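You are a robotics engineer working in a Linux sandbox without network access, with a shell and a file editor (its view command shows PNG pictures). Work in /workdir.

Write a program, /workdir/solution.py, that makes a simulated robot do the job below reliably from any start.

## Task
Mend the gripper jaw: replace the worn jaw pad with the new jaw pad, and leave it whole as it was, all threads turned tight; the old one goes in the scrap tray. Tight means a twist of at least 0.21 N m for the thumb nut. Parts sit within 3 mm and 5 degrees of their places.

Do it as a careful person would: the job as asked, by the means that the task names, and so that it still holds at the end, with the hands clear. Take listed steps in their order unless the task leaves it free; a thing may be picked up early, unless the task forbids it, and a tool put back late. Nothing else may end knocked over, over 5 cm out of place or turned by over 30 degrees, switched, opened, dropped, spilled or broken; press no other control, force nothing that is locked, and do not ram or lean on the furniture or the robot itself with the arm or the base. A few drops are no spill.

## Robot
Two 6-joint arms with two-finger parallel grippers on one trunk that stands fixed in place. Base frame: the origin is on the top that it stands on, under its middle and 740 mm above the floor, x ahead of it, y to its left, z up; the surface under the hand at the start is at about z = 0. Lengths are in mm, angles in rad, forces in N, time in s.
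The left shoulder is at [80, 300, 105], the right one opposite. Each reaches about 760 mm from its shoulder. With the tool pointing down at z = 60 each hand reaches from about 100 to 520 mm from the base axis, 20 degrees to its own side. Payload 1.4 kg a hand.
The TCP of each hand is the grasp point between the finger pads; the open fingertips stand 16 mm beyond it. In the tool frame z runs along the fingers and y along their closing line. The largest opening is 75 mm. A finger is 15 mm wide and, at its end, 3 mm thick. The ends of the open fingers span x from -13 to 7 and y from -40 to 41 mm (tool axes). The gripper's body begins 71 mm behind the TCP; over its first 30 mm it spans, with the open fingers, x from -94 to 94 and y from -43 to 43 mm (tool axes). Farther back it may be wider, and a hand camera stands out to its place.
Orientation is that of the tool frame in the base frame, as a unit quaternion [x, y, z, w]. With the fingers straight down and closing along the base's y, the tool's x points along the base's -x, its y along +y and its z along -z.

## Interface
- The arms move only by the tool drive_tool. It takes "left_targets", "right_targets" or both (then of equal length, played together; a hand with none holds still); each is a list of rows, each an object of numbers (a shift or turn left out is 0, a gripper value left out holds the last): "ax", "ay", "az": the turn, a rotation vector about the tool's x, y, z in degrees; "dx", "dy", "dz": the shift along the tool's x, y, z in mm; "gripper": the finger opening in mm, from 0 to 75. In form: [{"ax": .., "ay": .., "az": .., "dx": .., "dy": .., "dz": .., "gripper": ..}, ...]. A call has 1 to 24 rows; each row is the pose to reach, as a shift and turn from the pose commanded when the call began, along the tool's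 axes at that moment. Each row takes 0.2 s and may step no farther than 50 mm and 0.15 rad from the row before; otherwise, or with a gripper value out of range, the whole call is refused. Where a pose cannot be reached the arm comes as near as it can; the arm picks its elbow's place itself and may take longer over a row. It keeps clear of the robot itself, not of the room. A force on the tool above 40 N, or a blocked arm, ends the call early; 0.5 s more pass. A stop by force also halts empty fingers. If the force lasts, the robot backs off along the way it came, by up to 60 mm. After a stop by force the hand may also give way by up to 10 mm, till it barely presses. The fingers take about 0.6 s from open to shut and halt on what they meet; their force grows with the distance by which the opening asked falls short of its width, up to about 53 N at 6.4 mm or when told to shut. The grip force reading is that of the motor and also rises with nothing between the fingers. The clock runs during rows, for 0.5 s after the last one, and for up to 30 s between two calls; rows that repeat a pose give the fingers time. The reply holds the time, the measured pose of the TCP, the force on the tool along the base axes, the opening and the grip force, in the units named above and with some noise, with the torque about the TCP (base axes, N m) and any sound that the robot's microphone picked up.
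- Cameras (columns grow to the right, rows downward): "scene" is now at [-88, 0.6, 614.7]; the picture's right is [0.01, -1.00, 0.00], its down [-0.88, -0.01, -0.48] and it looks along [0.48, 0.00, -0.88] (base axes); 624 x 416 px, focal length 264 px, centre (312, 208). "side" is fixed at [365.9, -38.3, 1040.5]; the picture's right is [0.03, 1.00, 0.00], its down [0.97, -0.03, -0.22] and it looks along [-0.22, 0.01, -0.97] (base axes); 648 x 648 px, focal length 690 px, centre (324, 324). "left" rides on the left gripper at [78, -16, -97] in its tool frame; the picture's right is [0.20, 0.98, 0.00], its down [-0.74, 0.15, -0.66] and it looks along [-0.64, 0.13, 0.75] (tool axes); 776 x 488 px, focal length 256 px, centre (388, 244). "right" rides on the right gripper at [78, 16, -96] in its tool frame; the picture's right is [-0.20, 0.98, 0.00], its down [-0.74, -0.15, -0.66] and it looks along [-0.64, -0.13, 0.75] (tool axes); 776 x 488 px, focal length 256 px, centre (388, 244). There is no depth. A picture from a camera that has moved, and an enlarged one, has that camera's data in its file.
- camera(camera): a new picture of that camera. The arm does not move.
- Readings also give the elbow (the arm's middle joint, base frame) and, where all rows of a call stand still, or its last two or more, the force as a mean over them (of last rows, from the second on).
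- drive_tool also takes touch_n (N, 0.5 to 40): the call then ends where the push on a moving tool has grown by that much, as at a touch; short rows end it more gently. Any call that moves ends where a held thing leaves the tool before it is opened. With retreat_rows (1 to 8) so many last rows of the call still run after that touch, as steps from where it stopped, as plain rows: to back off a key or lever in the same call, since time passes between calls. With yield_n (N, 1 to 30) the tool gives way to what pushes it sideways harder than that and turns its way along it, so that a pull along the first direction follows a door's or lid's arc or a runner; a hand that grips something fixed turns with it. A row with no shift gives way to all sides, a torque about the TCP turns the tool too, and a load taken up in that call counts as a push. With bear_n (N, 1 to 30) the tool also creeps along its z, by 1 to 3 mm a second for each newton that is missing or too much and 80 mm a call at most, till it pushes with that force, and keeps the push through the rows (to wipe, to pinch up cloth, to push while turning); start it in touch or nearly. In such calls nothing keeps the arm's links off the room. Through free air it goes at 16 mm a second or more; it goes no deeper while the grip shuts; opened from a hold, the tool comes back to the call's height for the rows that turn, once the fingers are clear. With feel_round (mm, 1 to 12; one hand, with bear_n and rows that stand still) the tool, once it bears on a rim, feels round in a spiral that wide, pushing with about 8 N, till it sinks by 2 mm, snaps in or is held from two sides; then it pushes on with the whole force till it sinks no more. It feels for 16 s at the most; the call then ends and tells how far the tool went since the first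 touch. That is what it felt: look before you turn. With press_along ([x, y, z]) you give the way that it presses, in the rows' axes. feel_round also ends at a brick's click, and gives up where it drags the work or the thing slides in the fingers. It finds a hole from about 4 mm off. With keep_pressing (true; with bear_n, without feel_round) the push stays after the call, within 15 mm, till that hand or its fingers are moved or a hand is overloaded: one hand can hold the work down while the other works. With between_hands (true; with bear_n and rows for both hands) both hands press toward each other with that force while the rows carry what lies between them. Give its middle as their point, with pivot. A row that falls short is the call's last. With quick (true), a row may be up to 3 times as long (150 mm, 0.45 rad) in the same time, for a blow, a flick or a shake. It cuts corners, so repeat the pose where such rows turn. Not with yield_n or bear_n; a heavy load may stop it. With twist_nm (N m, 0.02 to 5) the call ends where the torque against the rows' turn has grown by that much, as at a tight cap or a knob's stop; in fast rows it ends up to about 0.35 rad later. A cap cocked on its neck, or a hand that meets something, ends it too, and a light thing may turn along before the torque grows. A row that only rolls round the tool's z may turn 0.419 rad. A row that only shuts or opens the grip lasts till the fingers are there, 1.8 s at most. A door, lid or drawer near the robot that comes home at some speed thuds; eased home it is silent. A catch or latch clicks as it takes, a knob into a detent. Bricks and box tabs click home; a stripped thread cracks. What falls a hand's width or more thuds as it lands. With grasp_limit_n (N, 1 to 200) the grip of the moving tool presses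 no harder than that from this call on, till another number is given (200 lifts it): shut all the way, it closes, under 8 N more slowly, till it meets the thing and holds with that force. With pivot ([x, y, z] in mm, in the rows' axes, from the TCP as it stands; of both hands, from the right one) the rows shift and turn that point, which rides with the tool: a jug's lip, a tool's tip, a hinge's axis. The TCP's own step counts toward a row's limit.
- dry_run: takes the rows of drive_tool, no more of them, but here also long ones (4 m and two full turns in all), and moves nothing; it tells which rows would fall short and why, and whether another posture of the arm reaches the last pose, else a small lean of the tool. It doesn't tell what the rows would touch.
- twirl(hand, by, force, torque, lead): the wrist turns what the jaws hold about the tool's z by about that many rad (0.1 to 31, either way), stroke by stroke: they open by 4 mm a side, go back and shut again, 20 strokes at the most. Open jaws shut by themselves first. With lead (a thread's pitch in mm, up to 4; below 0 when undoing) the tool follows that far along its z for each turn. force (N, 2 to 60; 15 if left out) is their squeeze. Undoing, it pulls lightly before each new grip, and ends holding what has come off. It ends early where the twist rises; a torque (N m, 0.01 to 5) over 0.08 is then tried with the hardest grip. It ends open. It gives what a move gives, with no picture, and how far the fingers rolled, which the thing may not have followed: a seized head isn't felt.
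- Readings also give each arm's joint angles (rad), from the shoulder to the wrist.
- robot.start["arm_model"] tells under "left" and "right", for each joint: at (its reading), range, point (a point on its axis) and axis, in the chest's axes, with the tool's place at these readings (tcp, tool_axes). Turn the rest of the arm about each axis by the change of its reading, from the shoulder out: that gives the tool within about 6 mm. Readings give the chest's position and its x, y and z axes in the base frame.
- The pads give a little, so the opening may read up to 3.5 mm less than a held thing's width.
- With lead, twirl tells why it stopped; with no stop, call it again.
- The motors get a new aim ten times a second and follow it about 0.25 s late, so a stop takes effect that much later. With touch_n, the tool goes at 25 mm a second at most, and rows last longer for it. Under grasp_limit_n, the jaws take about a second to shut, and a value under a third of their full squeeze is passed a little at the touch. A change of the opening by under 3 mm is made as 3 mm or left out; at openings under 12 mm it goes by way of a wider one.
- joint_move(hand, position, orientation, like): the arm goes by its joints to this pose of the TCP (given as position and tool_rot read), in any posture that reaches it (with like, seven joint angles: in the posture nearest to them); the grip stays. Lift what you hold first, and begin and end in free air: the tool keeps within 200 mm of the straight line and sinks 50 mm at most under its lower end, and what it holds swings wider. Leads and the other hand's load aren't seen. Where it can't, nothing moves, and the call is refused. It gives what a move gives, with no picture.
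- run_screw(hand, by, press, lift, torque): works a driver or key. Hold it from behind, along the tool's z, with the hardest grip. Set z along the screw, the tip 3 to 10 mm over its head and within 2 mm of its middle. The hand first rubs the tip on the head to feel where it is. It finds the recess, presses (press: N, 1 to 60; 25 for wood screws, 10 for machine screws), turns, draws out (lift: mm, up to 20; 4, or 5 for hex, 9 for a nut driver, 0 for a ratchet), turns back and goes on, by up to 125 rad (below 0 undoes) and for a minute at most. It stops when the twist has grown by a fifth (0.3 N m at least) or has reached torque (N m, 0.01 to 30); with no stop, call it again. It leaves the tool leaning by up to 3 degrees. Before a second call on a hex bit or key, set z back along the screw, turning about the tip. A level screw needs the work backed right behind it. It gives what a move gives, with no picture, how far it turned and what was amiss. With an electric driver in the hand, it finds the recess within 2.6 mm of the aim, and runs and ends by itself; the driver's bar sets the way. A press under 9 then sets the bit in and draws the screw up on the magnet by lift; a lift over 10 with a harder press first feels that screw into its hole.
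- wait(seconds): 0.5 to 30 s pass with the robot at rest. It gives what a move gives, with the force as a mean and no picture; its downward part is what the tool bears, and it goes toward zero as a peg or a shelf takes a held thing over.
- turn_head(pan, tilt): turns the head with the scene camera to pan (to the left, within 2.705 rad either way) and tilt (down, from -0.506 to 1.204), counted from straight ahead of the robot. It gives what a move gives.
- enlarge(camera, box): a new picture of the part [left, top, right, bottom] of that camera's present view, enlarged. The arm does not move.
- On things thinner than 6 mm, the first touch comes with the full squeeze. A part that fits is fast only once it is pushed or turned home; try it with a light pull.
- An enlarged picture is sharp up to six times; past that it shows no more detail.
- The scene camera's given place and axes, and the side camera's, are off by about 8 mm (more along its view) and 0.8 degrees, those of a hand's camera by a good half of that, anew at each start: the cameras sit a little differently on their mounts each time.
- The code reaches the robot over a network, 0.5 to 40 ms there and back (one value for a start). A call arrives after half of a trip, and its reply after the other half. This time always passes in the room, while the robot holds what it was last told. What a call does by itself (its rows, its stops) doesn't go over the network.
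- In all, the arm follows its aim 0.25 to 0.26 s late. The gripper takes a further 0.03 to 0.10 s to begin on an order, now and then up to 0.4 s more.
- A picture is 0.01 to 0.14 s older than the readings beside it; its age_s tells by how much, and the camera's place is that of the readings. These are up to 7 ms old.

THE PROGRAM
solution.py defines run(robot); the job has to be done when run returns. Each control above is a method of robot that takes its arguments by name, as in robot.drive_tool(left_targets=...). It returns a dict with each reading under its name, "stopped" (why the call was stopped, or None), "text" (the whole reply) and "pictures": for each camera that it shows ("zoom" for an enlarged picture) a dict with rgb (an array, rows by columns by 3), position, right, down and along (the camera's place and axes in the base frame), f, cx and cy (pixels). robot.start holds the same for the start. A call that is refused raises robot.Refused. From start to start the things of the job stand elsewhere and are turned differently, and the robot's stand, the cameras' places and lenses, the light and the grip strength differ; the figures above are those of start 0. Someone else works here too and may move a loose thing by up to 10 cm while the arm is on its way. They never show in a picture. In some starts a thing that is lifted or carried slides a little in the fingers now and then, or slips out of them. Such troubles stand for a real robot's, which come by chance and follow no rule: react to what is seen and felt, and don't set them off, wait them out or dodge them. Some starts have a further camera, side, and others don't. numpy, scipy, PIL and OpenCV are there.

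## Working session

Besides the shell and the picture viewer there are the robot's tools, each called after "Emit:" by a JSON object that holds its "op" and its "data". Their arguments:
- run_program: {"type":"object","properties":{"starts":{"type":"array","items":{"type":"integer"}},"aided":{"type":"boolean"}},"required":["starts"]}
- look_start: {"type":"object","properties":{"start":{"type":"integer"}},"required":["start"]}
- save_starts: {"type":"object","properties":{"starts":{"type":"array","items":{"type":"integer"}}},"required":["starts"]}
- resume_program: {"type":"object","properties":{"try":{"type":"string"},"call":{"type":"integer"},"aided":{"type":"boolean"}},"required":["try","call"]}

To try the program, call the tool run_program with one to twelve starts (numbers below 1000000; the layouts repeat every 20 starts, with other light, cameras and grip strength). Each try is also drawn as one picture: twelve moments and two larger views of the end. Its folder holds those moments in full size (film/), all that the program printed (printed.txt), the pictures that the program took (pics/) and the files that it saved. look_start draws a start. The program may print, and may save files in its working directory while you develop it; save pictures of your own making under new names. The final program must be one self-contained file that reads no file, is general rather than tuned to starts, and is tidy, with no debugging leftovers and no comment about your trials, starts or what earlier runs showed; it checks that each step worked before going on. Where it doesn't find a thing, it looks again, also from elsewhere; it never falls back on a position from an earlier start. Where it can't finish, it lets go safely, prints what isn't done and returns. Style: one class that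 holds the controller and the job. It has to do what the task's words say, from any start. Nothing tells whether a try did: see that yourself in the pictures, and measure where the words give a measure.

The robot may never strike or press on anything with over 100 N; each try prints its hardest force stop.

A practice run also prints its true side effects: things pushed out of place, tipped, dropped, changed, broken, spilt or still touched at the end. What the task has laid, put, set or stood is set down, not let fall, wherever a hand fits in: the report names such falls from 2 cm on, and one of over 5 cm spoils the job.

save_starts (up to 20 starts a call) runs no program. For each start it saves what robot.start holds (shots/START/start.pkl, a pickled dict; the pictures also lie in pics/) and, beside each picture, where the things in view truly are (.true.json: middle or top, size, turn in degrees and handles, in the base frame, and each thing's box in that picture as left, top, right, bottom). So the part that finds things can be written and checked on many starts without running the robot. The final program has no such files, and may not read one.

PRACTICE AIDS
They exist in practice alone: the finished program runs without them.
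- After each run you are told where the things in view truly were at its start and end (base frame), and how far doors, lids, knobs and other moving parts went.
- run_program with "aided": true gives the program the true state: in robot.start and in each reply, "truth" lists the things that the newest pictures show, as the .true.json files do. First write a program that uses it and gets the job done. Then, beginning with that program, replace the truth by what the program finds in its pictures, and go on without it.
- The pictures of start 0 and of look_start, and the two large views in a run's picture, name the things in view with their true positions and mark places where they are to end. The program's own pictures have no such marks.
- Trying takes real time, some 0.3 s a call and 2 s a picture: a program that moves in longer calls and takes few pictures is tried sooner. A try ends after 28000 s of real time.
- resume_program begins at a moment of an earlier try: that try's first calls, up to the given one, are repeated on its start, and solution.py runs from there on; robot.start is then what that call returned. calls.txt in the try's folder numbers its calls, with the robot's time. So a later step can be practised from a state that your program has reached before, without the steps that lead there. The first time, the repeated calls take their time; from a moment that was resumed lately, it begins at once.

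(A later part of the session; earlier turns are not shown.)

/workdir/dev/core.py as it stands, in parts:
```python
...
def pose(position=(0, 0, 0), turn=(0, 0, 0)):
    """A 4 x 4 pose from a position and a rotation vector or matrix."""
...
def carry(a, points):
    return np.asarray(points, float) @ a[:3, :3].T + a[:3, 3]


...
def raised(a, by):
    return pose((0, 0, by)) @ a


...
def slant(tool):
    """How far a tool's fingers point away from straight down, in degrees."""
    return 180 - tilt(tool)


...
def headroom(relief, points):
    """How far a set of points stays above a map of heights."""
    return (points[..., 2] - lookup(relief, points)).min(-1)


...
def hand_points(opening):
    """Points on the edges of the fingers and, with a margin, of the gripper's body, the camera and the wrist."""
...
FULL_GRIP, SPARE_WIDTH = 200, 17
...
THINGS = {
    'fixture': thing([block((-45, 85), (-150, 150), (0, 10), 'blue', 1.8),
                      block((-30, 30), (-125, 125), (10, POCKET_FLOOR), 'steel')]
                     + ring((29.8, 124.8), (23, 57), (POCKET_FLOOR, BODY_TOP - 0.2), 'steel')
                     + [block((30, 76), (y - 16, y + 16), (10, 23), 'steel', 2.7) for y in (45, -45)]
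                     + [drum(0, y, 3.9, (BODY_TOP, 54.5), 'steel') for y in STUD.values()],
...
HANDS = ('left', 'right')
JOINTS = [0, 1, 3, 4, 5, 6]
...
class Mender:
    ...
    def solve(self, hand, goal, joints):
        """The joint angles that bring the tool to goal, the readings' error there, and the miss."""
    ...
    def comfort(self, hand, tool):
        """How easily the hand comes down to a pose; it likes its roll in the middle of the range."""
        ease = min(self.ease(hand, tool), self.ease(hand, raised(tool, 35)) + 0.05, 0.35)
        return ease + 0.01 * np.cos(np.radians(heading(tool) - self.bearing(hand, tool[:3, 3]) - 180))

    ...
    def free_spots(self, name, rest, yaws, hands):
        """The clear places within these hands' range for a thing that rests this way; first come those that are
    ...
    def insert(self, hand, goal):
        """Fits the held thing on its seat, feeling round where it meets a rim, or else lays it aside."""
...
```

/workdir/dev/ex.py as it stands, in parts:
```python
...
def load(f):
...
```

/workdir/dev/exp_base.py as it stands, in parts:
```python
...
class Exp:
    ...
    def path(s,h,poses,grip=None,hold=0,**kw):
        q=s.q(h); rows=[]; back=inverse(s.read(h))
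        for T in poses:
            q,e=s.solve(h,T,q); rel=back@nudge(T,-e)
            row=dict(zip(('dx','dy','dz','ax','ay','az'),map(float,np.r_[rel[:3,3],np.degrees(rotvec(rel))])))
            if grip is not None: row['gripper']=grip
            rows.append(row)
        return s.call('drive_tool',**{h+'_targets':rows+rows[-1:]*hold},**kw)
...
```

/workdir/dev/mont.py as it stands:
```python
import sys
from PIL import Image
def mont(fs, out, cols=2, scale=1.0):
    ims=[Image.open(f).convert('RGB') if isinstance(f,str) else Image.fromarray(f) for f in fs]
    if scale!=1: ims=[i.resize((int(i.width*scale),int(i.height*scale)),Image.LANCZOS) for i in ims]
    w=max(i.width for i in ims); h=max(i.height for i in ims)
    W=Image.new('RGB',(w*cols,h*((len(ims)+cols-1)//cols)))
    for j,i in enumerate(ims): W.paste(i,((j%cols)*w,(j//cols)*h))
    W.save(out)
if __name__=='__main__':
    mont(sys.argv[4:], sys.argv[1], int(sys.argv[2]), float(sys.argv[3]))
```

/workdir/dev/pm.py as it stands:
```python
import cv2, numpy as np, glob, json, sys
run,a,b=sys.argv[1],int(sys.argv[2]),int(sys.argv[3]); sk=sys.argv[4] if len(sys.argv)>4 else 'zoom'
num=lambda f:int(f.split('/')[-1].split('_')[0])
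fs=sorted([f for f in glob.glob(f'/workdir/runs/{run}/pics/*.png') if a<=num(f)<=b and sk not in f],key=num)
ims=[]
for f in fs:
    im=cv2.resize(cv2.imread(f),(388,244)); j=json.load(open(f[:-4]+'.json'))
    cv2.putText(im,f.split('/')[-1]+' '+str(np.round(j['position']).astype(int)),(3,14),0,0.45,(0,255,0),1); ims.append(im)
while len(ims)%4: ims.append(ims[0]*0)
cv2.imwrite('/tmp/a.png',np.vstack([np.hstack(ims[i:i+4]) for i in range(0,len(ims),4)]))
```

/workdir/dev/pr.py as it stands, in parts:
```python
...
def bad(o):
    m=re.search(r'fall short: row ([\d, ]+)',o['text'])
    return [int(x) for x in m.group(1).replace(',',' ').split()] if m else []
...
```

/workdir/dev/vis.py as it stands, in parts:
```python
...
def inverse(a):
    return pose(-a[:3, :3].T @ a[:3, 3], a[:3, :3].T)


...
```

```bash
cd /workdir/runs; awk '/#### move frame on the table/,/#### move worn/' 034_start205/log.txt | cut -c1-250 | grep -v "fit fixture"; python - <<'E'
import pickle,sys
sys.path.insert(0,'/workdir/dev')
import numpy as np
np.set_printoptions(precision=2, suppress=True, linewidth=170)
s=pickle.load(open('034_start205/state_285.pkl','rb')); print(s['lying']['leaflet'], s['lying']['fixture'])
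E
```

```text
#### move frame on the table at call 285
286 t472 rise<cruise<rest r x2  at [ 151.27 -119.75   97.77] yaw -150 sl 4 F [0.1, -0.9, -1.6] M [0.07, -0.04, -0.03] w 44.4 
287 t476 cruise<rest<use r x20  at [ 197.29 -465.55  115.8 ] yaw 130 sl 0 F [0.2, 0.9, -0.8] M [-0.04, -0.01, -0.04] w 44.4 
288 t477 grip<release<pick l x1 {'grasp_limit_n': 200, 'g': 69} at [198.68 465.13 116.9 ] yaw -130 sl 0 F [0.7, 0.2, -0.2] M [0.01, 0.0, -0.02] w 68.9 
289 dry_run every row is in reach
>>>> grasp frame left margin 10 span 52 at [-0.  0. 19.] slant 0 tool slant 0 z [ 0. -0. -1.] ease 0.36
290 t483 cruise<approach<approach l x24  at [239.54  90.72  98.32] yaw 94 sl 0 F [-2.6, 4.6, -2.0] M [-0.08, -0.05, 0.01] w 68.9 
291 t484 cruise<approach<approach l x1  at [242.88  66.75  97.7 ] yaw 90 sl 0 F [-1.7, 3.0, -0.7] M [-0.04, -0.02, 0.0] w 68.9 
      [293:1] refit fit frame share 0.90 moved [-0.22 -0.74  0.1 ] [ 0.07 -0.01  0.17] centre [242.51  67.28  38.1 ] tilt 0 [-0.01 -0.07] yaw -0.1 TRUE ([249.0, 70.0, 38.0], -90.0, 0)
294 t486 line<settle<approach l x1 {'touch_n': 20} at [241.57  67.89  76.  ] yaw 89 sl 0 F [0.3, 0.5, 0.0] M [0.03, 0.01, -0.02] w 68.9 
      [296:1] refit fit frame share 0.82 moved [-0.02  0.23  0.01] [ 0.05 -0.02 -0.02] centre [242.48  67.51  38.12] tilt 0 [-0.03 -0.13] yaw -0.1 TRUE ([249.0, 70.0, 38.0], -90.0, 0)
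297 t488 line<settle<approach l x1 {'touch_n': 20} at [243.33  66.22  51.68] yaw 89 sl 0 F [0.4, 0.9, 0.2] M [0.0, 0.02, 0.0] w 68.9 
298 t488 line<settle<approach l x1 {'touch_n': 20} at [243.33  66.31  51.82] yaw 89 sl 0 F [-0.5, 0.2, 1.3] M [0.05, 0.04, 0.02] w 68.9 
299 t489 line<settle<approach l x1 {'touch_n': 20} at [242.84  67.41  51.29] yaw 89 sl 0 F [0.1, -0.5, 1.0] M [0.04, 0.01, -0.01] w 68.9 
      [301:1] refit fit frame share 0.83 moved [ 0.13  0.04 -0.07] [ 0.03 -0.01  0.23] centre [242.62  67.55  38.04] tilt 0 [-0.04 -0.15] yaw 0.1 TRUE ([249.0, 70.0, 38.0], -90.0, 0)
302 t491 line<settle<approach l x1 {'touch_n': 20} at [241.9   67.86  50.4 ] yaw 89 sl 0 F [0.1, -0.7, 0.5] M [0.03, -0.02, 0.03] w 68.9 
303 t491 line<settle<approach l x1 {'touch_n': 20} at [242.09  67.78  49.79] yaw 90 sl 0 F [0.9, -1.2, -1.0] M [0.01, 0.02, 0.03] w 68.9 
304 t492 line<settle<approach l x1 {'touch_n': 20} at [242.37  67.84  51.23] yaw 90 sl 0 F [-2.1, 2.9, -2.3] M [-0.05, -0.03, 0.01] w 68.9 
305 t494 grip<pick<take l x1 {'grasp_limit_n': 200, 'g': 0} at [242.18  66.78  51.57] yaw 90 sl 0 F [-1.1, 0.0, -0.3] M [0.02, 0.04, -0.01] w 51.4 
306 t495 grip<deepen<pick l x1 {'grasp_limit_n': 200, 'g': 55.4} at [242.09  66.59  51.67] yaw 90 sl 0 F [0.8, -0.4, -0.4] M [-0.07, 0.02, -0.03] w 55.6 
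307 t495 line<deepen<pick l x1  at [242.37  66.13  49.6 ] yaw 90 sl 0 F [0.7, -1.2, 4.0] M [0.03, 0.2, -0.01] w 55.6 
308 t497 grip<deepen<pick l x1 {'grasp_limit_n': 200, 'g': 0} at [242.73  66.39  49.62] yaw 90 sl 0 F [0.7, -1.0, 2.4] M [0.0, 0.09, 0.01] w 51.4 
309 t498 rise<take<move l x2  at [242.06  66.34  74.64] yaw 90 sl 0 F [0.2, 1.8, -3.8] M [-0.08, -0.03, -0.03] w 51.4 
310 t498 rise<take<move l x1  at [243.11  66.56  86.53] yaw 90 sl 0 F [1.2, -1.9, -3.8] M [-0.02, -0.06, 0.03] w 51.4 
      [312:1] check_hold fit frame share 0.84 moved [0.09 0.27 0.28] [-0.7   0.01  0.12] centre [243.23  67.06  74.74] tilt 0 [0.14 0.22] yaw -0.1 TRUE ([250.0, 69.0, 74.0], -90.0, 0)
313 t503 cruise<bring<bring l x17  at [280.47 423.7   87.49] yaw -150 sl 1 F [1.0, -0.6, -1.8] M [-0.03, -0.01, 0.01] w 51.4 
      [315:2] check_hold fit frame share 1.00 moved [-0.21 -0.14  0.31] [-0.07  0.12  0.17] centre [279.04 422.76  76.5 ] tilt 1 [-0.69  0.14] yaw 119.7 TRUE ([286.0, 427.0, 77.0], 30.0, 2)
316 t506 line<settle<hover l x3 {'touch_n': 15} at [282.27 420.44  33.92] yaw -150 sl 1 F [0.7, 0.3, -0.5] M [0.0, 0.03, -0.01] w 51.4 
317 t507 line<settle<hover l x1 {'touch_n': 15} at [282.16 420.99  30.33] yaw -150 sl 1 F [1.1, 1.2, -0.6] M [0.02, 0.08, -0.01] w 51.4 
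      [319:2] check_hold fit frame share 0.71 moved [ 0.12 -0.06 -0.21] [-0.07  0.1   0.07] centre [280.86 420.01  19.13] tilt 1 [-0.63  0.27] yaw 119.8 TRUE ([288.0, 424.0, 20.0], 30.0, 2)
      [319:3] check_hold fit frame share 0.71 moved [ 0.12 -0.05  4.76] [-0.08  0.12  0.08] centre [280.86 420.02  19.1 ] tilt 1 [-0.61  0.28] yaw 119.8 TRUE ([288.0, 424.0, 20.0], 30.0, 2)
320 t509 press<set_down<lay_aside l x7 {'bear_n': 3, 'press_along': [0.007813710090210358, 0.009278151577783902, 0.9999264282125591]} at [281.83 421.43  20.62] yaw -150 sl 1 F [3.6, 1.9, 0.0] M [0.02, 0.13, 0.07] w 51.4 
321 t511 press<set_down<lay_aside l x7 {'bear_n': 3, 'press_along': [0.006119666677709886, 0.008764511730842073, 0.9999428648747255]} at [282.48 420.79  20.23] yaw -150 sl 1 F [3.4, 3.3, 5.0] M [0.01, 0.14, -0.03] w 51.4 
322 t512 line<unload<let_go l x1  at [282.22 420.73  20.4 ] yaw -150 sl 1 F [-4.9, -2.8, -0.3] M [0.0, -0.06, -0.09] w 51.4 
323 t513 line<unload<let_go l x1  at [282.64 421.28  20.93] yaw -150 sl 1 F [2.4, 0.9, 0.8] M [-0.06, 0.2, 0.0] w 51.4 
324 t514 grip<release<let_go l x1 {'grasp_limit_n': 200, 'g': 69} at [281.07 420.96  19.64] yaw -150 sl 1 F [1.2, 0.3, 1.0] M [0.02, 0.04, -0.01] w 68.6 
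325 t515 rise<move<move l x2  at [280.71 420.03  46.14] yaw -150 sl 0 F [0.6, 1.0, -2.8] M [0.07, -0.06, -0.02] w 68.6 
326 t515 rise<move<move l x1  at [280.49 420.5   50.31] yaw -150 sl 0 F [0.7, -0.1, -0.5] M [-0.01, 0.0, -0.03] w 68.6 
      [328:2] refit fit frame share 0.72 moved [-1.13 -0.5  -2.46] [0.4  0.61 0.09] centre [280.16 419.71   7.26] tilt 1 [0.51 0.12] yaw 120.1 TRUE ([288.0, 424.0, 5.0], 30.0, 0)
#### move worn pad in the tray at call 328
[[  0.98  -0.21   0.   361.44]
 [  0.21   0.98   0.   106.84]
 [  0.     0.     1.     0.  ]
 [  0.     0.     0.     1.  ]] [[  1.     0.     0.   242.73]
 [ -0.     1.     0.    68.02]
 [  0.     0.     1.     0.  ]
 [  0.     0.     0.     1.  ]]
```

```bash
cd /workdir/runs; for k in 202 206 200; do echo == $k; grep -E '>>>>|!!!!|####' 034_start$k/log.txt | grep -v "review\|mishap at" | cut -c1-200 | head -42; done
```

```text
== 202
>>>> anchor [248.85 -45.46] [242.03 -37.13] TRUE [([250.0, -30.0, 38.0], -90.0, 0)] [18.7   2.41]
#### move left nut on the table at call 41
!!!! mishap left nut TEST DROP at row 3 of 6
>>>> examine [160] left nut True guess [129.  84.] centre [134.36  86.71  12.57] tilt 179 yaw 28 TRUE ([142.0, 93.0, 12.0], 127.0, 180)
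#### move right nut on the table at call 168
#### move frame on the table at call 291
>>>> grasp frame right margin 10 span 52 at [ 0. -0. 19.] slant 0 tool slant 0 z [-0.  0. -1.] ease 0.31
!!!! mishap frame the frame was stopped on its way down
#### move frame on the table at call 328
!!!! mishap frame TEST DROP at row 3 of 20
>>>> examine [350] frame True guess [ 197. -462.] centre [ 196.78 -464.44    1.45] tilt 1 yaw -140 TRUE ([207.0, -458.0, 5.0], 130.0, 0)
#### move worn pad in the tray at call 358
>>>> grasp worn pad right margin 10 span 29 at [ 0.  -0.  22.5] slant 0 tool slant 0 z [-0.  0. -1.] ease 0.31
#### move new pad home at call 393
>>>> grasp new pad left margin 10 span 29 at [-0.    1.65 22.36] slant 10 tool slant 10 z [ 0.02 -0.17 -0.98] ease 0.35
#### move frame home at call 435
>>>> grasp frame right margin 10 span 52 at [ 0. -0. 19.] slant 0 tool slant 1 z [-0.01 -0.02 -1.  ] ease 0.36
#### move left nut home at call 489
>>>> grasp left nut left margin 10 span 27 at [ 3.63 -6.28  4.94] slant 150 tool slant 31 z [-0.01 -0.51 -0.86] ease 0.28
>>>> turn_up left nut grasp slant 150
>>>> examine [538] left nut True guess [189. 165.] centre [193.86 171.65  12.24] tilt 110 yaw -59 TRUE ([202.0, 178.0, 14.0], -61.0, 90)
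#### move left nut home at call 538
>>>> grasp left nut left margin 10 span 27 at [ 0.    4.23 19.04] slant 70 tool slant 40 z [ 0.55  0.33 -0.77] ease 0.18
!!!! mishap left nut the left nut is not where it was
>>>> examine [565] left nut True guess [189. 168.] centre [193.8  171.44  12.4 ] tilt 109 yaw -58 TRUE ([202.0, 178.0, 14.0], -61.0, 90)
#### move left nut home at call 573
>>>> grasp left nut left margin 10 span 27 at [ 0.    4.08 19.4 ] slant 65 tool slant 44 z [ 0.59  0.36 -0.72] ease 0.10
!!!! mishap left nut the left nut is not where it was
>>>> examine [600] left nut True guess [189. 168.] centre [193.71 171.66  12.69] tilt 108 yaw -58 TRUE ([202.0, 178.0, 14.0], -61.0, 90)
#### move left nut home at call 608
>>>> grasp left nut left margin 10 span 27 at [ 0.    4.23 19.04] slant 70 tool slant 38 z [ 0.52  0.33 -0.79] ease 0.20
!!!! mishap left nut the left nut is not where it was
>>>> examine [635] left nut True guess [189. 168.] centre [194.28 171.52  13.76] tilt 90 yaw -61 TRUE ([202.0, 178.0, 14.0], -61.0, 90)
#### move left nut home at call 643
>>>> grasp left nut left margin 10 span 27 at [ 0.   4.6 22.1] slant 45 tool slant 45 z [ 0.62  0.34 -0.71] ease 0.09
>>>> turn_up left nut grasp slant 45
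>>>> examine [684] left nut True guess [153. 135.] centre [153.96 135.14  11.22] tilt 2 yaw -64 TRUE ([162.0, 142.0, 12.0], 17.0, 0)
#### move left nut home at call 684
>>>> grasp left nut left margin 10 span 27 at [ 0. -0. 20.] slant 0 tool slant 2 z [ 0.03  0.01 -1.  ] ease 0.36
#### move right nut home at call 720
>>>> grasp right nut right margin 10 span 27 at [-0. -0. 20.] slant 0 tool slant 0 z [ 0.  0. -1.] ease 0.33
== 206
>>>> anchor [299.96 -70.  ] [309.92 -82.16] TRUE [([300.0, -80.0, 38.0], -90.0, 0)] [ 6.66 -3.03]
#### move left nut on the table at call 39
#### move right nut on the table at call 160
#### move frame on the table at call 286
>>>> grasp frame right margin 10 span 52 at [ 0.   -2.43 18.79] slant 10 tool slant 10 z [ 0.    0.17 -0.98] ease 0.36
!!!! mishap frame the frame has slipped out of the fingers
>>>> examine [325] frame True guess [330. -87.] centre [309.56 -82.41  37.94] tilt 0 yaw -1 TRUE ([300.0, -80.0, 38.0], -90.0, 0)
#### move frame on the table at call 333
>>>> grasp frame right margin 10 span 52 at [ 0.   -2.43 18.79] slant 10 tool slant 10 z [ 0.    0.17 -0.98] ease 0.36
!!!! mishap frame TEST ABUT
>>>> examine [394] frame True guess [237. -96.] centre [233.55 -96.31   4.79] tilt 0 yaw -0 TRUE ([224.0, -94.0, 5.0], -90.0, 0)
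#### move worn pad in the tray at call 402
>>>> grasp worn pad right margin 10 span 29 at [ 0.  -0.  22.5] slant 0 tool slant 0 z [-0.  0. -1.] ease 0.28
#### move new pad home at call 438
>>>> grasp new pad left margin 10 span 29 at [-0.    3.25 21.93] slant 20 tool slant 20 z [ 0.05 -0.34 -0.94] ease 0.36
#### move new pad home at call 484
>>>> grasp new pad right margin 10 span 29 at [ 0.   -1.65 22.36] slant 10 tool slant 10 z [ 0.    0.18 -0.98] ease 0.36
#### move frame home at call 537
>>>> grasp frame right margin 10 span 10 at [-21.   0.  19.] slant 0 tool slant 0 z [ 0.01  0.   -1.  ] ease 0.36
!!!! mishap frame TEST DROP at row 0 of 3
>>>> examine [585] frame True guess [234. -99.] centre [230.6  -98.54   4.94] tilt 0 yaw 2 TRUE ([221.0, -96.0, 5.0], -88.0, 0)
#### move frame home at call 593
>>>> grasp frame right margin 10 span 10 at [-21.   0.  19.] slant 0 tool slant 0 z [ 0.01  0.   -1.  ] ease 0.36
!!!! mishap frame the frame is not where it was
>>>> examine [625] frame True guess [231. -98.] centre [148.6  -82.2    4.86] tilt 0 yaw 2 TRUE ([139.0, -80.0, 5.0], -88.0, 0)
#### move frame home at call 633
>>>> grasp frame right margin 10 span 52 at [ 0.   -7.51 19.13] slant 28 tool slant 28 z [-0.01  0.47 -0.88] ease 0.32
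#### move left nut home at call 683
>>>> grasp left nut left margin 10 span 27 at [-0.  0. 20.] slant 0 tool slant 1 z [-0.01 -0.01 -1.  ] ease 0.32
!!!! mishap left nut TEST DROP at row 6 of 20
>>>> examine [729] left nut True guess [231.  45.] centre [233.13  46.86  11.32] tilt 2 yaw 133 TRUE ([223.0, 49.0, 12.0], -6.0, 0)
#### move left nut home at call 737
>>>> grasp left nut left margin 10 span 27 at [-0.  0. 20.] slant 0 tool slant 2 z [-0.02 -0.02 -1.  ] ease 0.35
#### move right nut home at call 781
>>>> grasp right nut right margin 10 span 27 at [-0. -0. 20.] slant 0 tool slant 1 z [ 0.01 -0.01 -1.  ] ease 0.31
== 200
>>>> anchor [249.48 -29.23] [251.97 -34.85] TRUE [([250.0, -30.0, 38.0], -90.0, 0)] [ 0.38 -0.94]
#### move left nut on the table at call 41
#### move right nut on the table at call 157
#### move frame on the table at call 283
>>>> grasp frame right margin 10 span 52 at [ 0. -0. 19.] slant 0 tool slant 0 z [-0. -0. -1.] ease 0.35
#### move worn pad in the tray at call 322
>>>> grasp worn pad right margin 10 span 29 at [ 0.  -0.  22.5] slant 0 tool slant 0 z [-0. -0. -1.] ease 0.34
#### move new pad home at call 355
>>>> grasp new pad left margin 10 span 29 at [-0.    1.65 22.36] slant 10 tool slant 10 z [ 0.1  -0.14 -0.98] ease 0.36
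!!!! mishap new pad the new pad has slipped out of the fingers
>>>> examine [392] new pad True guess [261. 288.] centre [263.52 292.38   9.88] tilt 1 yaw 33 TRUE ([261.0, 297.0, 13.0], -57.0, 0)
#### move new pad home at call 400
>>>> grasp new pad left margin 10 span 29 at [-0.    1.65 22.36] slant 10 tool slant 10 z [ 0.08 -0.16 -0.98] ease 0.36
!!!! mishap new pad TEST ROLLED DROP
>>>> examine [439] new pad True guess [291. 114.] centre [281.87 113.53  31.65] tilt 40 yaw 45 TRUE ([279.0, 118.0, 32.0], -36.0, 39)
#### move new pad home at call 447
>>>> grasp new pad right margin 10 span 25 at [ -9.36 -40.65  13.  ] slant 90 tool slant 50 z [ 0.4   0.65 -0.64] ease 0.35
>>>> turn_up new pad grasp slant 90
!!!! mishap new pad there is no room to turn the new pad over
#### move new pad home at call 470
>>>> turn_up new pad grasp slant 90
!!!! mishap new pad there is no room to turn the new pad over
#### move new pad home at call 473
>>>> turn_up new pad grasp slant 90
!!!! mishap new pad there is no room to turn the new pad over
#### move new pad home at call 476
>>>> turn_up new pad grasp slant 90
!!!! mishap new pad there is no room to turn the new pad over
#### move new pad home at call 479
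>>>> turn_up new pad grasp slant 90
!!!! mishap new pad there is no room to turn the new pad over
#### move new pad home at call 483
>>>> turn_up new pad grasp slant 90
!!!! mishap new pad there is no room to turn the new pad over
#### move new pad home at call 486
>>>> turn_up new pad grasp slant 90
!!!! mishap new pad there is no room to turn the new pad over
#### move new pad home at call 489
>>>> turn_up new pad grasp slant 90
!!!! mishap new pad there is no room to turn the new pad over
#### move new pad home at call 492
>>>> turn_up new pad grasp slant 90
```

```bash
cd /workdir/dev; cat > st.py <<'E'
import pickle,sys,time
from core import *
np.set_printoptions(precision=2, suppress=True, linewidth=170)
def load(run,n):
    m=Mender.__new__(Mender); m.__dict__.update(pickle.load(open(f'/workdir/runs/{run}/state_{n}.pkl','rb'))); return m
E
python - <<'E'
from st import *
m=load('034_start200',470); hand,=m.held
name, offset = m.held[hand]
kind, grasp = THINGS[name], inverse(offset)
axis=np.array([0,1,0])
angle = np.degrees(np.arctan2(np.cross((0, 0, 1), grasp[:3, 2]) @ axis, -grasp[2, 2])); print(angle, grasp)
points = hand_points(m.span[hand] + SPARE_WIDTH)
obstacles=m.obstacles(name)
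for lean in np.sign(angle)*np.array([58,50,44,38,30,20]):
    rest = pose(turn=axis * np.radians(angle - lean))
    rest = raised(rest, -carry(rest, kind.points)[:, 2].min())
    spots=m.free_spots(name, rest, range(-180, 180, 30), [hand])
    h=np.array([headroom(obstacles, carry(s@grasp, points))>0 for s in spots[:600]]); c=np.array([m.comfort(hand,s@grasp) for s in spots[:600]])
    print(lean, slant(rest@grasp), carry(rest @ grasp, points[points[:, 2] < -30])[:, 2].min(), carry(rest @ grasp, points)[:, 2].min(), len(spots), h.sum(), (c>0.15).sum(), (h&(c>0.15)).sum(), c.max())
E
cd ../runs; awk '/#### move frame on the table at call 286/,/mishap at/' 034_start206/log.txt | cut -c1-200 | grep -v "fit fixture" | tail -12;  awk '/#### move frame on the table at call 291/,/mishap at/' 034_start202/log.txt | cut -c1-230 | grep -v "fit fixture" | tail -10; awk '/#### move left nut home at call 538/,/mishap at/' 034_start202/log.txt | cut -c1-230 | grep -v "fit fixture" | tail -10
```

```text
89.94191425107714 [[ -0.17   0.     0.98  -8.92]
 [  0.98   0.     0.17 -40.06]
 [  0.     1.    -0.    13.21]
 [  0.     0.     0.     1.  ]]
58.0 58.53712823409174 1.14309587304232 -0.23939490669804897 395 18 55 0 0.3589931194449559
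50.0 50.71960647571163 10.5303858121638 2.4209209304317376 411 44 74 0 0.35889659957203873
44.0 44.8856672335657 17.446222189117634 4.3880416408443885 418 67 88 2 0.3588137867776678
38.0 39.090215161083364 24.1709141049108 6.3070860487832014 434 110 94 5 0.3587223282926169
30.0 31.461077008706013 32.71289378648228 8.559701213996576 456 191 110 12 0.3598148947574377
20.0 22.248000698215236 42.4766344039447 10.8562897863161 491 358 127 106 0.3585920998153073
      [292:1] refit fit frame share 0.90 moved [0.19 0.35 0.13] [-0.03  0.01 -0.43] centre [310.12 -81.8   38.13] tilt 0 [0.01 0.03] yaw -0.5 TRUE ([300.0, -80.0, 38.0], -91.0, 0)
293 t482 line<settle<approach r x2 {'touch_n': 20} at [310.2  -88.91  75.78] yaw -91 sl 11 F [0.3, -0.1, 2.1] M [-0.07, 0.04, -0.05] w 69.0 
      [295:1] refit fit frame share 0.88 moved [ 0.04  0.35 -0.12] [ 0.09  0.04 -0.08] centre [310.16 -81.46  38.02] tilt 0 [ 0.04 -0.06] yaw -0.6 TRUE ([300.0, -80.0, 38.0], -91.0, 0)
296 t484 line<settle<approach r x1 {'touch_n': 20} at [309.18 -83.82  52.19] yaw -90 sl 11 F [1.1, 0.5, 1.7] M [-0.05, 0.08, 0.0] w 69.0 
      [298:1] refit fit frame share 0.89 moved [0.04 0.36 0.11] [-0.11  0.03  0.09] centre [310.2  -81.09  38.13] tilt 0 [0.07 0.04] yaw -0.5 TRUE ([300.0, -80.0, 38.0], -91.0, 0)
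299 t486 grip<pick<take r x1 {'grasp_limit_n': 200, 'g': 0} at [309.75 -83.58  51.19] yaw -90 sl 11 F [-1.2, -0.5, 1.2] M [0.02, -0.02, 0.02] w 51.5 
300 t488 grip<deepen<pick r x1 {'grasp_limit_n': 200, 'g': 55.5} at [309.64 -83.55  51.23] yaw -90 sl 11 F [-0.2, 0.8, 0.3] M [-0.04, 0.01, 0.01] w 55.4 
301 t488 line<deepen<pick r x1  at [309.85 -83.14  50.01] yaw -90 sl 11 F [0.3, -1.7, 6.0] M [0.04, 0.16, 0.09] w 55.4 
302 t489 grip<deepen<pick r x1 {'grasp_limit_n': 200, 'g': 0} at [309.53 -83.13  50.03] yaw -90 sl 11 F [1.2, -1.4, 7.1] M [0.01, 0.3, 0.09] w 51.5 
303 t491 rise<take<move r x2  at [310.81 -82.87  74.94] yaw -90 sl 10 F [0.6, -0.4, 1.2] M [-0.01, 0.02, -0.03] w 0.0 stopped in row 2 (right hand): the held thing left the tool; the commanded pose is
!!!! mishap frame the frame has slipped out of the fingers
#### mishap at call 303
312 t512 rise<take<move r x1  at [243.74 -35.42  86.05] yaw -90 sl 1 F [0.6, 0.4, -4.8] M [0.03, -0.04, 0.02] w 51.5 
      [314:1] check_hold fit frame share 0.84 moved [ 0.07 -0.67  0.66] [ 0.4  -0.01 -0.15] centre [243.92 -35.19  73.98] tilt 1 [0.54 0.17] yaw 0.2 TRUE ([251.0, -28.0, 73.0], -90.0, 1)
315 t514 cruise<bring<bring r x4  at [165.48 -28.99  86.82] yaw -90 sl 0 F [3.9, 5.6, -1.2] M [-0.06, 0.1, 0.05] w 51.5 
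      [317:1] check_hold fit frame share 0.80 moved [ 0.36 -2.36  3.58] [-2.02  0.05  0.21] centre [165.24 -34.39  78.75] tilt 3 [0.42 2.63] yaw 0.2 TRUE ([172.0, -26.0, 74.0], -90.0, 1)
      [317:2] check_hold fit frame share 0.80 moved [ 0.38 -2.4   8.67] [-2.03  0.05  0.2 ] centre [165.25 -34.42  78.84] tilt 3 [0.42 2.64] yaw 0.2 TRUE ([172.0, -26.0, 74.0], -90.0, 1)
318 t518 line<settle<hover r x3 {'touch_n': 15} at [165.64 -28.79  35.54] yaw -90 sl 2 F [0.5, 0.9, 4.1] M [-0.06, 0.04, 0.01] w 51.5 
319 t519 line<settle<hover r x1 {'touch_n': 15} at [165.55 -28.58  35.22] yaw -90 sl 2 F [0.4, 1.5, 8.4] M [-0.14, 0.21, -0.01] w 51.5 
320 t520 line<settle<hover r x1 {'touch_n': 15} at [165.23 -28.27  34.8 ] yaw -90 sl 2 F [3.0, 4.6, 13.0] M [-0.16, 0.41, 0.06] w 51.5 
!!!! mishap frame the frame was stopped on its way down
#### mishap at call 320
#### move left nut home at call 538
539 t779 grip<release<pick l x1 {'grasp_limit_n': 200, 'g': 44} at [198.39 464.85 114.27] yaw -130 sl 0 F [1.1, 0.8, 0.9] M [-0.03, 0.01, 0.03] w 43.4 
540 dry_run every row is in reach
>>>> grasp left nut left margin 10 span 27 at [ 0.    4.23 19.04] slant 70 tool slant 40 z [ 0.55  0.33 -0.77] ease 0.18
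541 t785 cruise<approach<approach l x24  at [180.33 164.01  98.08] yaw -149 sl 37 F [2.0, -1.3, -0.5] M [0.02, 0.07, -0.07] w 43.4 
542 t786 cruise<approach<approach l x1  at [175.25 160.64  97.84] yaw -149 sl 40 F [0.9, 1.4, -0.3] M [-0.03, 0.07, -0.03] w 43.4 
      [544:1] refit fit left nut share 0.42 moved [ 4.52  3.38 -2.83] [-1.68  1.65 -1.  ] centre [198.17 175.08   9.87] tilt 107 [-47.15 -27.7 ] yaw -59.8 TRUE ([202.0, 178.0, 14.0], -61.0, 90)
!!!! mishap left nut the left nut is not where it was
#### mishap at call 544
```

```bash
cd /workdir/dev; cat > cf.py <<'E'
from st import *
from pr import bad
import re
class R: pass
r=R(); r.start=pickle.load(open('/workdir/shots/5/start.pkl','rb')); m=Mender(r); m.error={h:np.zeros(17) for h in HANDS}
rows=[]
def links(hand,j):
    arm, at, pts = m.arms[hand], m.chest, []
    for index, angle in zip(JOINTS, j):
        axis = np.array(arm['axis'][index]) / np.linalg.norm(arm['axis'][index]); point = np.array(arm['point'][index])
        pts.append(carry(at, point)); at = at @ pose(point, axis * (angle - arm['at'][index])) @ pose(-point)
    return np.array(pts)
for k in (5,25,45,65):
    for o in pickle.load(open(f'/workdir/runs/035_start{k}/probe.pkl','rb')):
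        if 'refused' in o['text'] or o['lim']<0.08: continue
        b=bad(o); n=o['n']; g=o['g']
        path=[raised(g,45),raised(g,20),g]+[pose((x*mm,y*mm,0))@g for mm in (8,16) for x,y in ((1,0),(0,1),(-1,0),(0,-1))]
        if b and "body" not in o['text'].split(';')[0]: continue
        for i in (0,2,7,8,9,10):
            p=path[i]; j,_,miss=m.solve(o['hand'],p,o['j'])
            rows.append((o['hand'],p,links(o['hand'],j),(n+i) in b,k))
pickle.dump(rows,open('/tmp/rows.pkl','wb')); print(len(rows),np.mean([r[3] for r in rows]))
E
python cf.py; cat > cf2.py <<'E'
from st import *
from scipy.optimize import differential_evolution, minimize
rows=pickle.load(open('/tmp/rows.pkl','rb'))
T=np.array([r[1] for r in rows]); L=np.array([r[2] for r in rows]); y=np.array([r[3] for r in rows]); K=np.array([r[4] for r in rows])
def tp(p): return T[:,:3,:3]@np.array(p,float)+T[:,:3,3]
def seg(P,a,b):
    d=b-a; t=np.clip(((P-a)*d).sum(-1)/(d*d).sum(-1),0,1); return np.linalg.norm(P-a-t[...,None]*d,axis=-1)
H={'tip':[(0,25,10),(0,-25,10)],'web':[(-55,35,-45),(-55,-35,-45)],'back':[(-85,35,-65),(-85,-35,-65)],'body':[(-44,0,-85)],'front':[(0,35,-65),(0,-35,-65)],'cam':[(78,0,-105)],'wrist':[(-44,0,-170)]}
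P={k:np.array([tp(p) for p in v]) for k,v in H.items()}
P['pitch']=L[None,:,3]; P['fore']=np.array([L[:,2]+(L[:,3]-L[:,2])*t for t in np.linspace(0,1,8)])
base=L[:,0].copy(); base[:,2]=0
def feats(px0,px1):
    F={}
    for k,p in P.items():
        F[k,'post']=seg(p,np.array([px0,0,0.]),np.array([px1,0,600.])).min(0)
        if k not in('fore','pitch'):
            F[k,'col']=seg(p,base,base+[0,0,100]).min(0); F[k,'upper']=seg(p,L[:,1],L[:,2]).min(0)
            F[k,'foot']=np.linalg.norm(np.maximum(np.abs(p-base)-[40,105,5],0),axis=-1).min(0)
    return F
for px in ((0,0),(0,-40),(0,-80),(0,30)):
    F=feats(*px); names=list(F); X=np.array([F[n] for n in names])
    rad=np.array([np.percentile(x[~y],0.5) for x in X])
    hit=X<rad[:,None]; print(px,'miss',(y&~hit.any(0)).mean(),'false',(~y&hit.any(0)).mean(), y.mean())
    left=y.copy()
    for _ in range(8):
        i=(hit&left).sum(1).argmax(); print('   ',names[i],round(rad[i]),(hit[i]&left).sum(), hit[i].sum()); left&=~hit[i]
E
python cf2.py
```

```text
8736 0.8905677655677655
(0, 0) miss 0.25492216117216115 false 0.008241758241758242 0.8905677655677655
    ('body', 'foot') 100 2504 2509
    ('fore', 'post') 34 938 957
    ('body', 'col') 125 815 1918
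    ('cam', 'col') 89 385 1260
    ('tip', 'col') 92 322 1951
    ('pitch', 'post') 56 154 498
    ('web', 'foot') 62 99 2478
    ('back', 'post') 37 89 165
(0, -40) miss 0.22561813186813187 false 0.008241758241758242 0.8905677655677655
    ('body', 'foot') 100 2504 2509
    ('fore', 'post') 50 1196 1246
    ('body', 'col') 125 815 1918
    ('cam', 'col') 89 385 1260
    ('tip', 'col') 92 318 1951
    ('pitch', 'post') 69 136 662
    ('back', 'post') 45 98 186
    ('web', 'foot') 62 96 2478
(0, -80) miss 0.21016483516483517 false 0.008356227106227106 0.8905677655677655
    ('body', 'foot') 100 2504 2509
    ('fore', 'post') 69 1356 1466
    ('body', 'col') 125 815 1918
    ('cam', 'col') 89 385 1260
    ('tip', 'col') 92 314 1951
    ('pitch', 'post') 82 115 892
    ('back', 'post') 48 98 193
    ('web', 'foot') 62 86 2478
(0, 30) miss 0.29017857142857145 false 0.008241758241758242 0.8905677655677655
    ('body', 'foot') 100 2504 2509
    ('body', 'col') 125 815 1918
    ('fore', 'post') 22 629 640
    ('cam', 'col') 89 385 1260
    ('tip', 'col') 92 323 1951
    ('pitch', 'post') 47 150 357
    ('web', 'foot') 62 106 2478
    ('body', 'post') 75 85 171
```

```bash
cd /workdir/runs; awk '/>>>> turn_up left nut grasp slant 150/,/#### move left nut home at call 643/' 034_start202/log.txt | grep -E "weigh|examine" | cut -c1-200; awk '/>>>> turn_up left nut grasp slant 150/,/#### move left nut home at call 538/' 034_start202/log.txt | grep likely | cut -c1-300; cd ../dev; python pm.py 034_start202 520 545 2>&1 | tail -2
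```

```text
527 t750 cruise<examine<examine l x24 {'g': 75} at [255.86 170.63 122.96] yaw 50 sl 0 F [0.5, 0.0, 1.5] M [0.09, 0.03, 0.0] w 74.6 
528 t750 cruise<examine<examine l x1 {'g': 75} at [258.81 157.31 125.43] yaw 44 sl 0 F [-0.2, 1.4, -0.7] M [0.01, 0.11, 0.05] w 74.6 
531 t756 cruise<examine<examine l x15 {'g': 75} at [196.01 157.2  125.84] yaw 133 sl 0 F [1.0, -2.5, 1.1] M [0.02, 0.06, 0.01] w 74.6 
534 t762 cruise<examine<examine l x15 {'g': 75} at [193.59  95.86 124.38] yaw -136 sl 0 F [0.4, 2.0, -1.7] M [-0.12, -0.02, -0.09] w 74.6 
      weigh (4, 4, 2) 0.60 [193.86 171.65  12.24] t110
      weigh (3, 3, 3) 0.52 [191.3  172.14  10.42] t88
      weigh (3, 3, 3) 0.46 [193.31 169.1   10.47] t91
      weigh (3, 3, 3) 0.46 [193.27 169.07  10.33] t91
      weigh (3, 3, 3) 0.48 [191.35 170.05  16.79] t162
>>>> examine [538] left nut True guess [189. 165.] centre [193.86 171.65  12.24] tilt 110 yaw -59 TRUE ([202.0, 178.0, 14.0], -61.0, 90)
554 t802 cruise<examine<examine l x24 {'g': 75} at [257.41 171.02 128.58] yaw 51 sl 0 F [1.2, -0.9, 2.9] M [0.0, 0.12, 0.08] w 74.6 
555 t803 cruise<examine<examine l x1 {'g': 75} at [258.72 160.88 124.96] yaw 44 sl 0 F [-1.4, 2.0, -1.2] M [-0.07, 0.05, 0.05] w 74.6 
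558 t808 cruise<examine<examine l x15 {'g': 75} at [198.16 158.9  124.77] yaw 134 sl 0 F [2.2, -1.8, 1.4] M [-0.01, 0.06, -0.07] w 74.6 
561 t813 cruise<examine<examine l x15 {'g': 75} at [197.4   96.98 125.24] yaw -136 sl 0 F [2.6, -1.4, 1.7] M [0.08, -0.06, -0.03] w 74.6 
      weigh (4, 4, 2) 0.60 [193.8  171.44  12.4 ] t109
      weigh (3, 3, 3) 0.46 [193.17 168.8   10.59] t92
      weigh (3, 3, 3) 0.46 [193.21 168.79  10.53] t92
      weigh (3, 3, 3) 0.45 [193.2  169.48  10.37] t85
      weigh (3, 3, 3) 0.49 [191.42 169.75  17.11] t163
>>>> examine [565] left nut True guess [189. 168.] centre [193.8  171.44  12.4 ] tilt 109 yaw -58 TRUE ([202.0, 178.0, 14.0], -61.0, 90)
589 t854 cruise<examine<examine l x24 {'g': 75} at [256.54 171.5  126.96] yaw 51 sl 0 F [1.6, -3.0, -0.6] M [0.02, -0.11, 0.12] w 74.6 
590 t855 cruise<examine<examine l x1 {'g': 75} at [257.89 161.06 124.25] yaw 44 sl 0 F [-0.4, 0.8, -0.6] M [-0.02, 0.08, 0.04] w 74.6 
593 t861 cruise<examine<examine l x15 {'g': 75} at [199.11 157.69 125.67] yaw 133 sl 0 F [1.4, -0.4, 0.6] M [-0.09, 0.01, -0.11] w 74.6 
596 t866 cruise<examine<examine l x15 {'g': 75} at [196.27  97.9  124.47] yaw -136 sl 0 F [1.2, 0.7, 1.6] M [0.03, -0.02, -0.06] w 74.6 
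      weigh (4, 4, 2) 0.62 [193.71 171.66  12.69] t108
      weigh (3, 3, 3) 0.46 [193.19 169.01  10.51] t90
      weigh (3, 3, 3) 0.47 [193.17 168.83  10.54] t91
      weigh (3, 3, 3) 0.47 [193.17 168.83  10.5 ] t91
      weigh (3, 3, 3) 0.51 [191.37 169.91  17.23] t163
>>>> examine [600] left nut True guess [189. 168.] centre [193.71 171.66  12.69] tilt 108 yaw -58 TRUE ([202.0, 178.0, 14.0], -61.0, 90)
624 t905 cruise<examine<examine l x24 {'g': 75} at [257.79 169.89 128.02] yaw 50 sl 1 F [0.9, 0.1, 1.0] M [-0.05, 0.03, 0.06] w 74.6 
625 t906 cruise<examine<examine l x1 {'g': 75} at [257.98 162.75 124.21] yaw 45 sl 0 F [-0.7, -0.9, 0.0] M [0.06, -0.02, 0.07] w 74.6 
628 t911 cruise<examine<examine l x15 {'g': 75} at [197.77 156.72 125.56] yaw 133 sl 0 F [1.1, -1.8, 1.2] M [-0.01, 0.03, -0.05] w 74.6 
631 t917 cruise<examine<examine l x15 {'g': 75} at [196.97  97.3  124.1 ] yaw -135 sl 0 F [1.1, -0.6, 1.0] M [0.07, -0.04, -0.06] w 74.6 
      weigh (4, 4, 2) 0.60 [193.87 171.63  12.9 ] t107
      weigh (3, 3, 3) 0.90 [194.28 171.52  13.76] t90
      weigh (3, 3, 3) 0.46 [191.03 172.05  10.88] t88
      weigh (3, 3, 3) 0.44 [193.2  169.53  10.6 ] t84
      weigh (3, 3, 3) 0.49 [191.31 170.    16.94] t161
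>>>> examine [635] left nut True guess [189. 168.] centre [194.28 171.52  13.76] tilt 90 yaw -61 TRUE ([202.0, 178.0, 14.0], -61.0, 90)
      likely 0.6s near [189.  165.   17.5] 0.92 [196. 168.  15.] t79 | 0.91 [196. 172.   6.] t180 | 0.91 [196. 167.  14.] t90 | 0.91 [195. 172.   7.] t177 | 0.87 [191. 170.  18.] t0 | 0.87 [191. 169.  18.] t3
      likely 1.4s near [195.61 167.81  14.98] 0.91 [195. 168.  14.] t88 | 0.91 [190. 169.  17.] t53 | 0.91 [195. 167.  14.] t90 | 0.90 [191. 170.  12.] t156 | 0.85 [191. 169.  18.] t0 | 0.80 [191. 170.   6.] t180
      likely 1.7s near [195.33 167.52  14.19] 0.87 [189. 169.  14.] t90 | 0.86 [195. 168.  15.] t73 | 0.86 [195. 168.  15.] t73 | 0.82 [193. 171.  10.] t164 | 0.78 [191. 170.  18.] t0 | 0.75 [193. 170.   6.] t180
      likely 1.9s near [188.74 168.67  14.  ] 0.87 [195. 168.  14.] t90 | 0.86 [191. 174.  14.] t87 | 0.86 [192. 174.  14.] t88 | 0.83 [193. 171.  11.] t162 | 0.80 [191. 170.  18.] t0 | 0.76 [193. 171.   7.] t180
```

```bash
cd /workdir/dev; cat ex2.py; echo ----; cat ex.py | head -50; ls ../runs/*/exam_*.pkl | wc -l; ls ../runs/*/exam_*.pkl | cut -d/ -f3 | uniq -c
```

```text
from ex import *
def go(f):
    m,name,guess,views,old,tr=load(f); kind=THINGS[name]
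    views=[[dulled(p) for p in v] for v in views]; it=iter(views)
    m.use=lambda h:None; m.cruise=lambda *a,**k:None; m.look=lambda *a,**k:(lambda v:v if len(v)>1 else [dict(v[0],f=1e5),v[0]])(next(it))
    m.viewpoints=lambda p:('left',[0]*(len(views)-1))
    W=[]; w=m.weigh
    def weigh(n,v,at,sg):
        r=w(n,v,at,sg); W.append(f'{"SNA"[[SEATED,NEAR,ASKEW].index(sg)]}{r[0]:.2f} z{centre(n,r[1])[2]:.0f} t{tilt(r[1]):.0f}'); return r
    m.weigh=weigh; t=time.time()
    r=m.examine(name,guess); at=m.lying[name]
    print(f[-17:-4].replace('exam_',''),name,len(views),r,centre(name,at),f't{tilt(at):.0f}','TRUE',tr,'%.0fs'%(time.time()-t),' | '.join(W))
if __name__=='__main__':
    for a in sys.argv[1:]: go(a)
----
"""offline harness for examine"""
import sys,glob,pickle,time
from core import *
import core
from vf import unpack, overlay
from mont import mont
np.set_printoptions(precision=1, suppress=True, linewidth=190)
TRUE = {'frame': 'clamp frame', 'worn pad': 'worn jaw pad', 'new pad': 'new jaw pad', 'left nut': 'thumb nut', 'right nut': 'thumb nut', 'tray': 'scrap tray'}
def ortho(a): return pose(a[:3,3], rotvec(a))
class R: start=pickle.load(open('/workdir/shots/0/start.pkl','rb'))
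def centre(name, at): return carry(at, (0, 0, 13 if 'pad' in name else THINGS[name].points[:, 2].max() / 2))
def load(f):
    name,guess,lying,views,r,at,tr=pickle.load(open(f,'rb'))
    views=[[unpack(q) for q in (v if isinstance(v,list) else [v])] for v in views]
    for v in views:
        for p in v: p['pose']=ortho(p['pose'])
    m=Mender(R); m.lying={k:ortho(v) for k,v in lying.items()}
    t=tr['things'] if isinstance(tr,dict) else tr
    tr=[(x['centre'],x['yaw'],x['tilt']) for x in t if x['name']==TRUE[name]]
    tr=min(tr,key=lambda x:np.linalg.norm(np.array(x[0][:2])-guess[:2,3])) if tr else None
    return m,name,guess,views,at,tr
def draw(m,name,views,at,tag=''):
    ims=[]
    for v in views:
        im=overlay(v[-1],{**m.bodies(),name:(THINGS[name].shapes,at)},[name]); cv2.putText(im,tag,(5,22),0,.7,(255,255,0),2); ims.append(im)
    return ims+[np.zeros((10,10,3),np.uint8)]*(4-len(ims))
if __name__=='__main__':
    ims=[]
    for a in sys.argv[2:]:
        r,n=a.split('/'); m,name,guess,views,at,tr=load(f'/workdir/runs/{r}/exam_{int(n):04d}.pkl'); ims+=draw(m,name,views,at,a)
    mont(ims,'/tmp/a.png',4,float(sys.argv[1]))
281
     25 027_start0
     23 027_start7
     59 029_start0
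      9 029_start11
     48 029_start13
     14 029_start5
      6 031_start107
      1 031_start114
      2 034_start200
      7 034_start202
     14 034_start205
      5 034_start206
     33 034_start207
     12 034_start211
     13 034_start212
      1 034_start213
      3 034_start214
      6 034_start217
```

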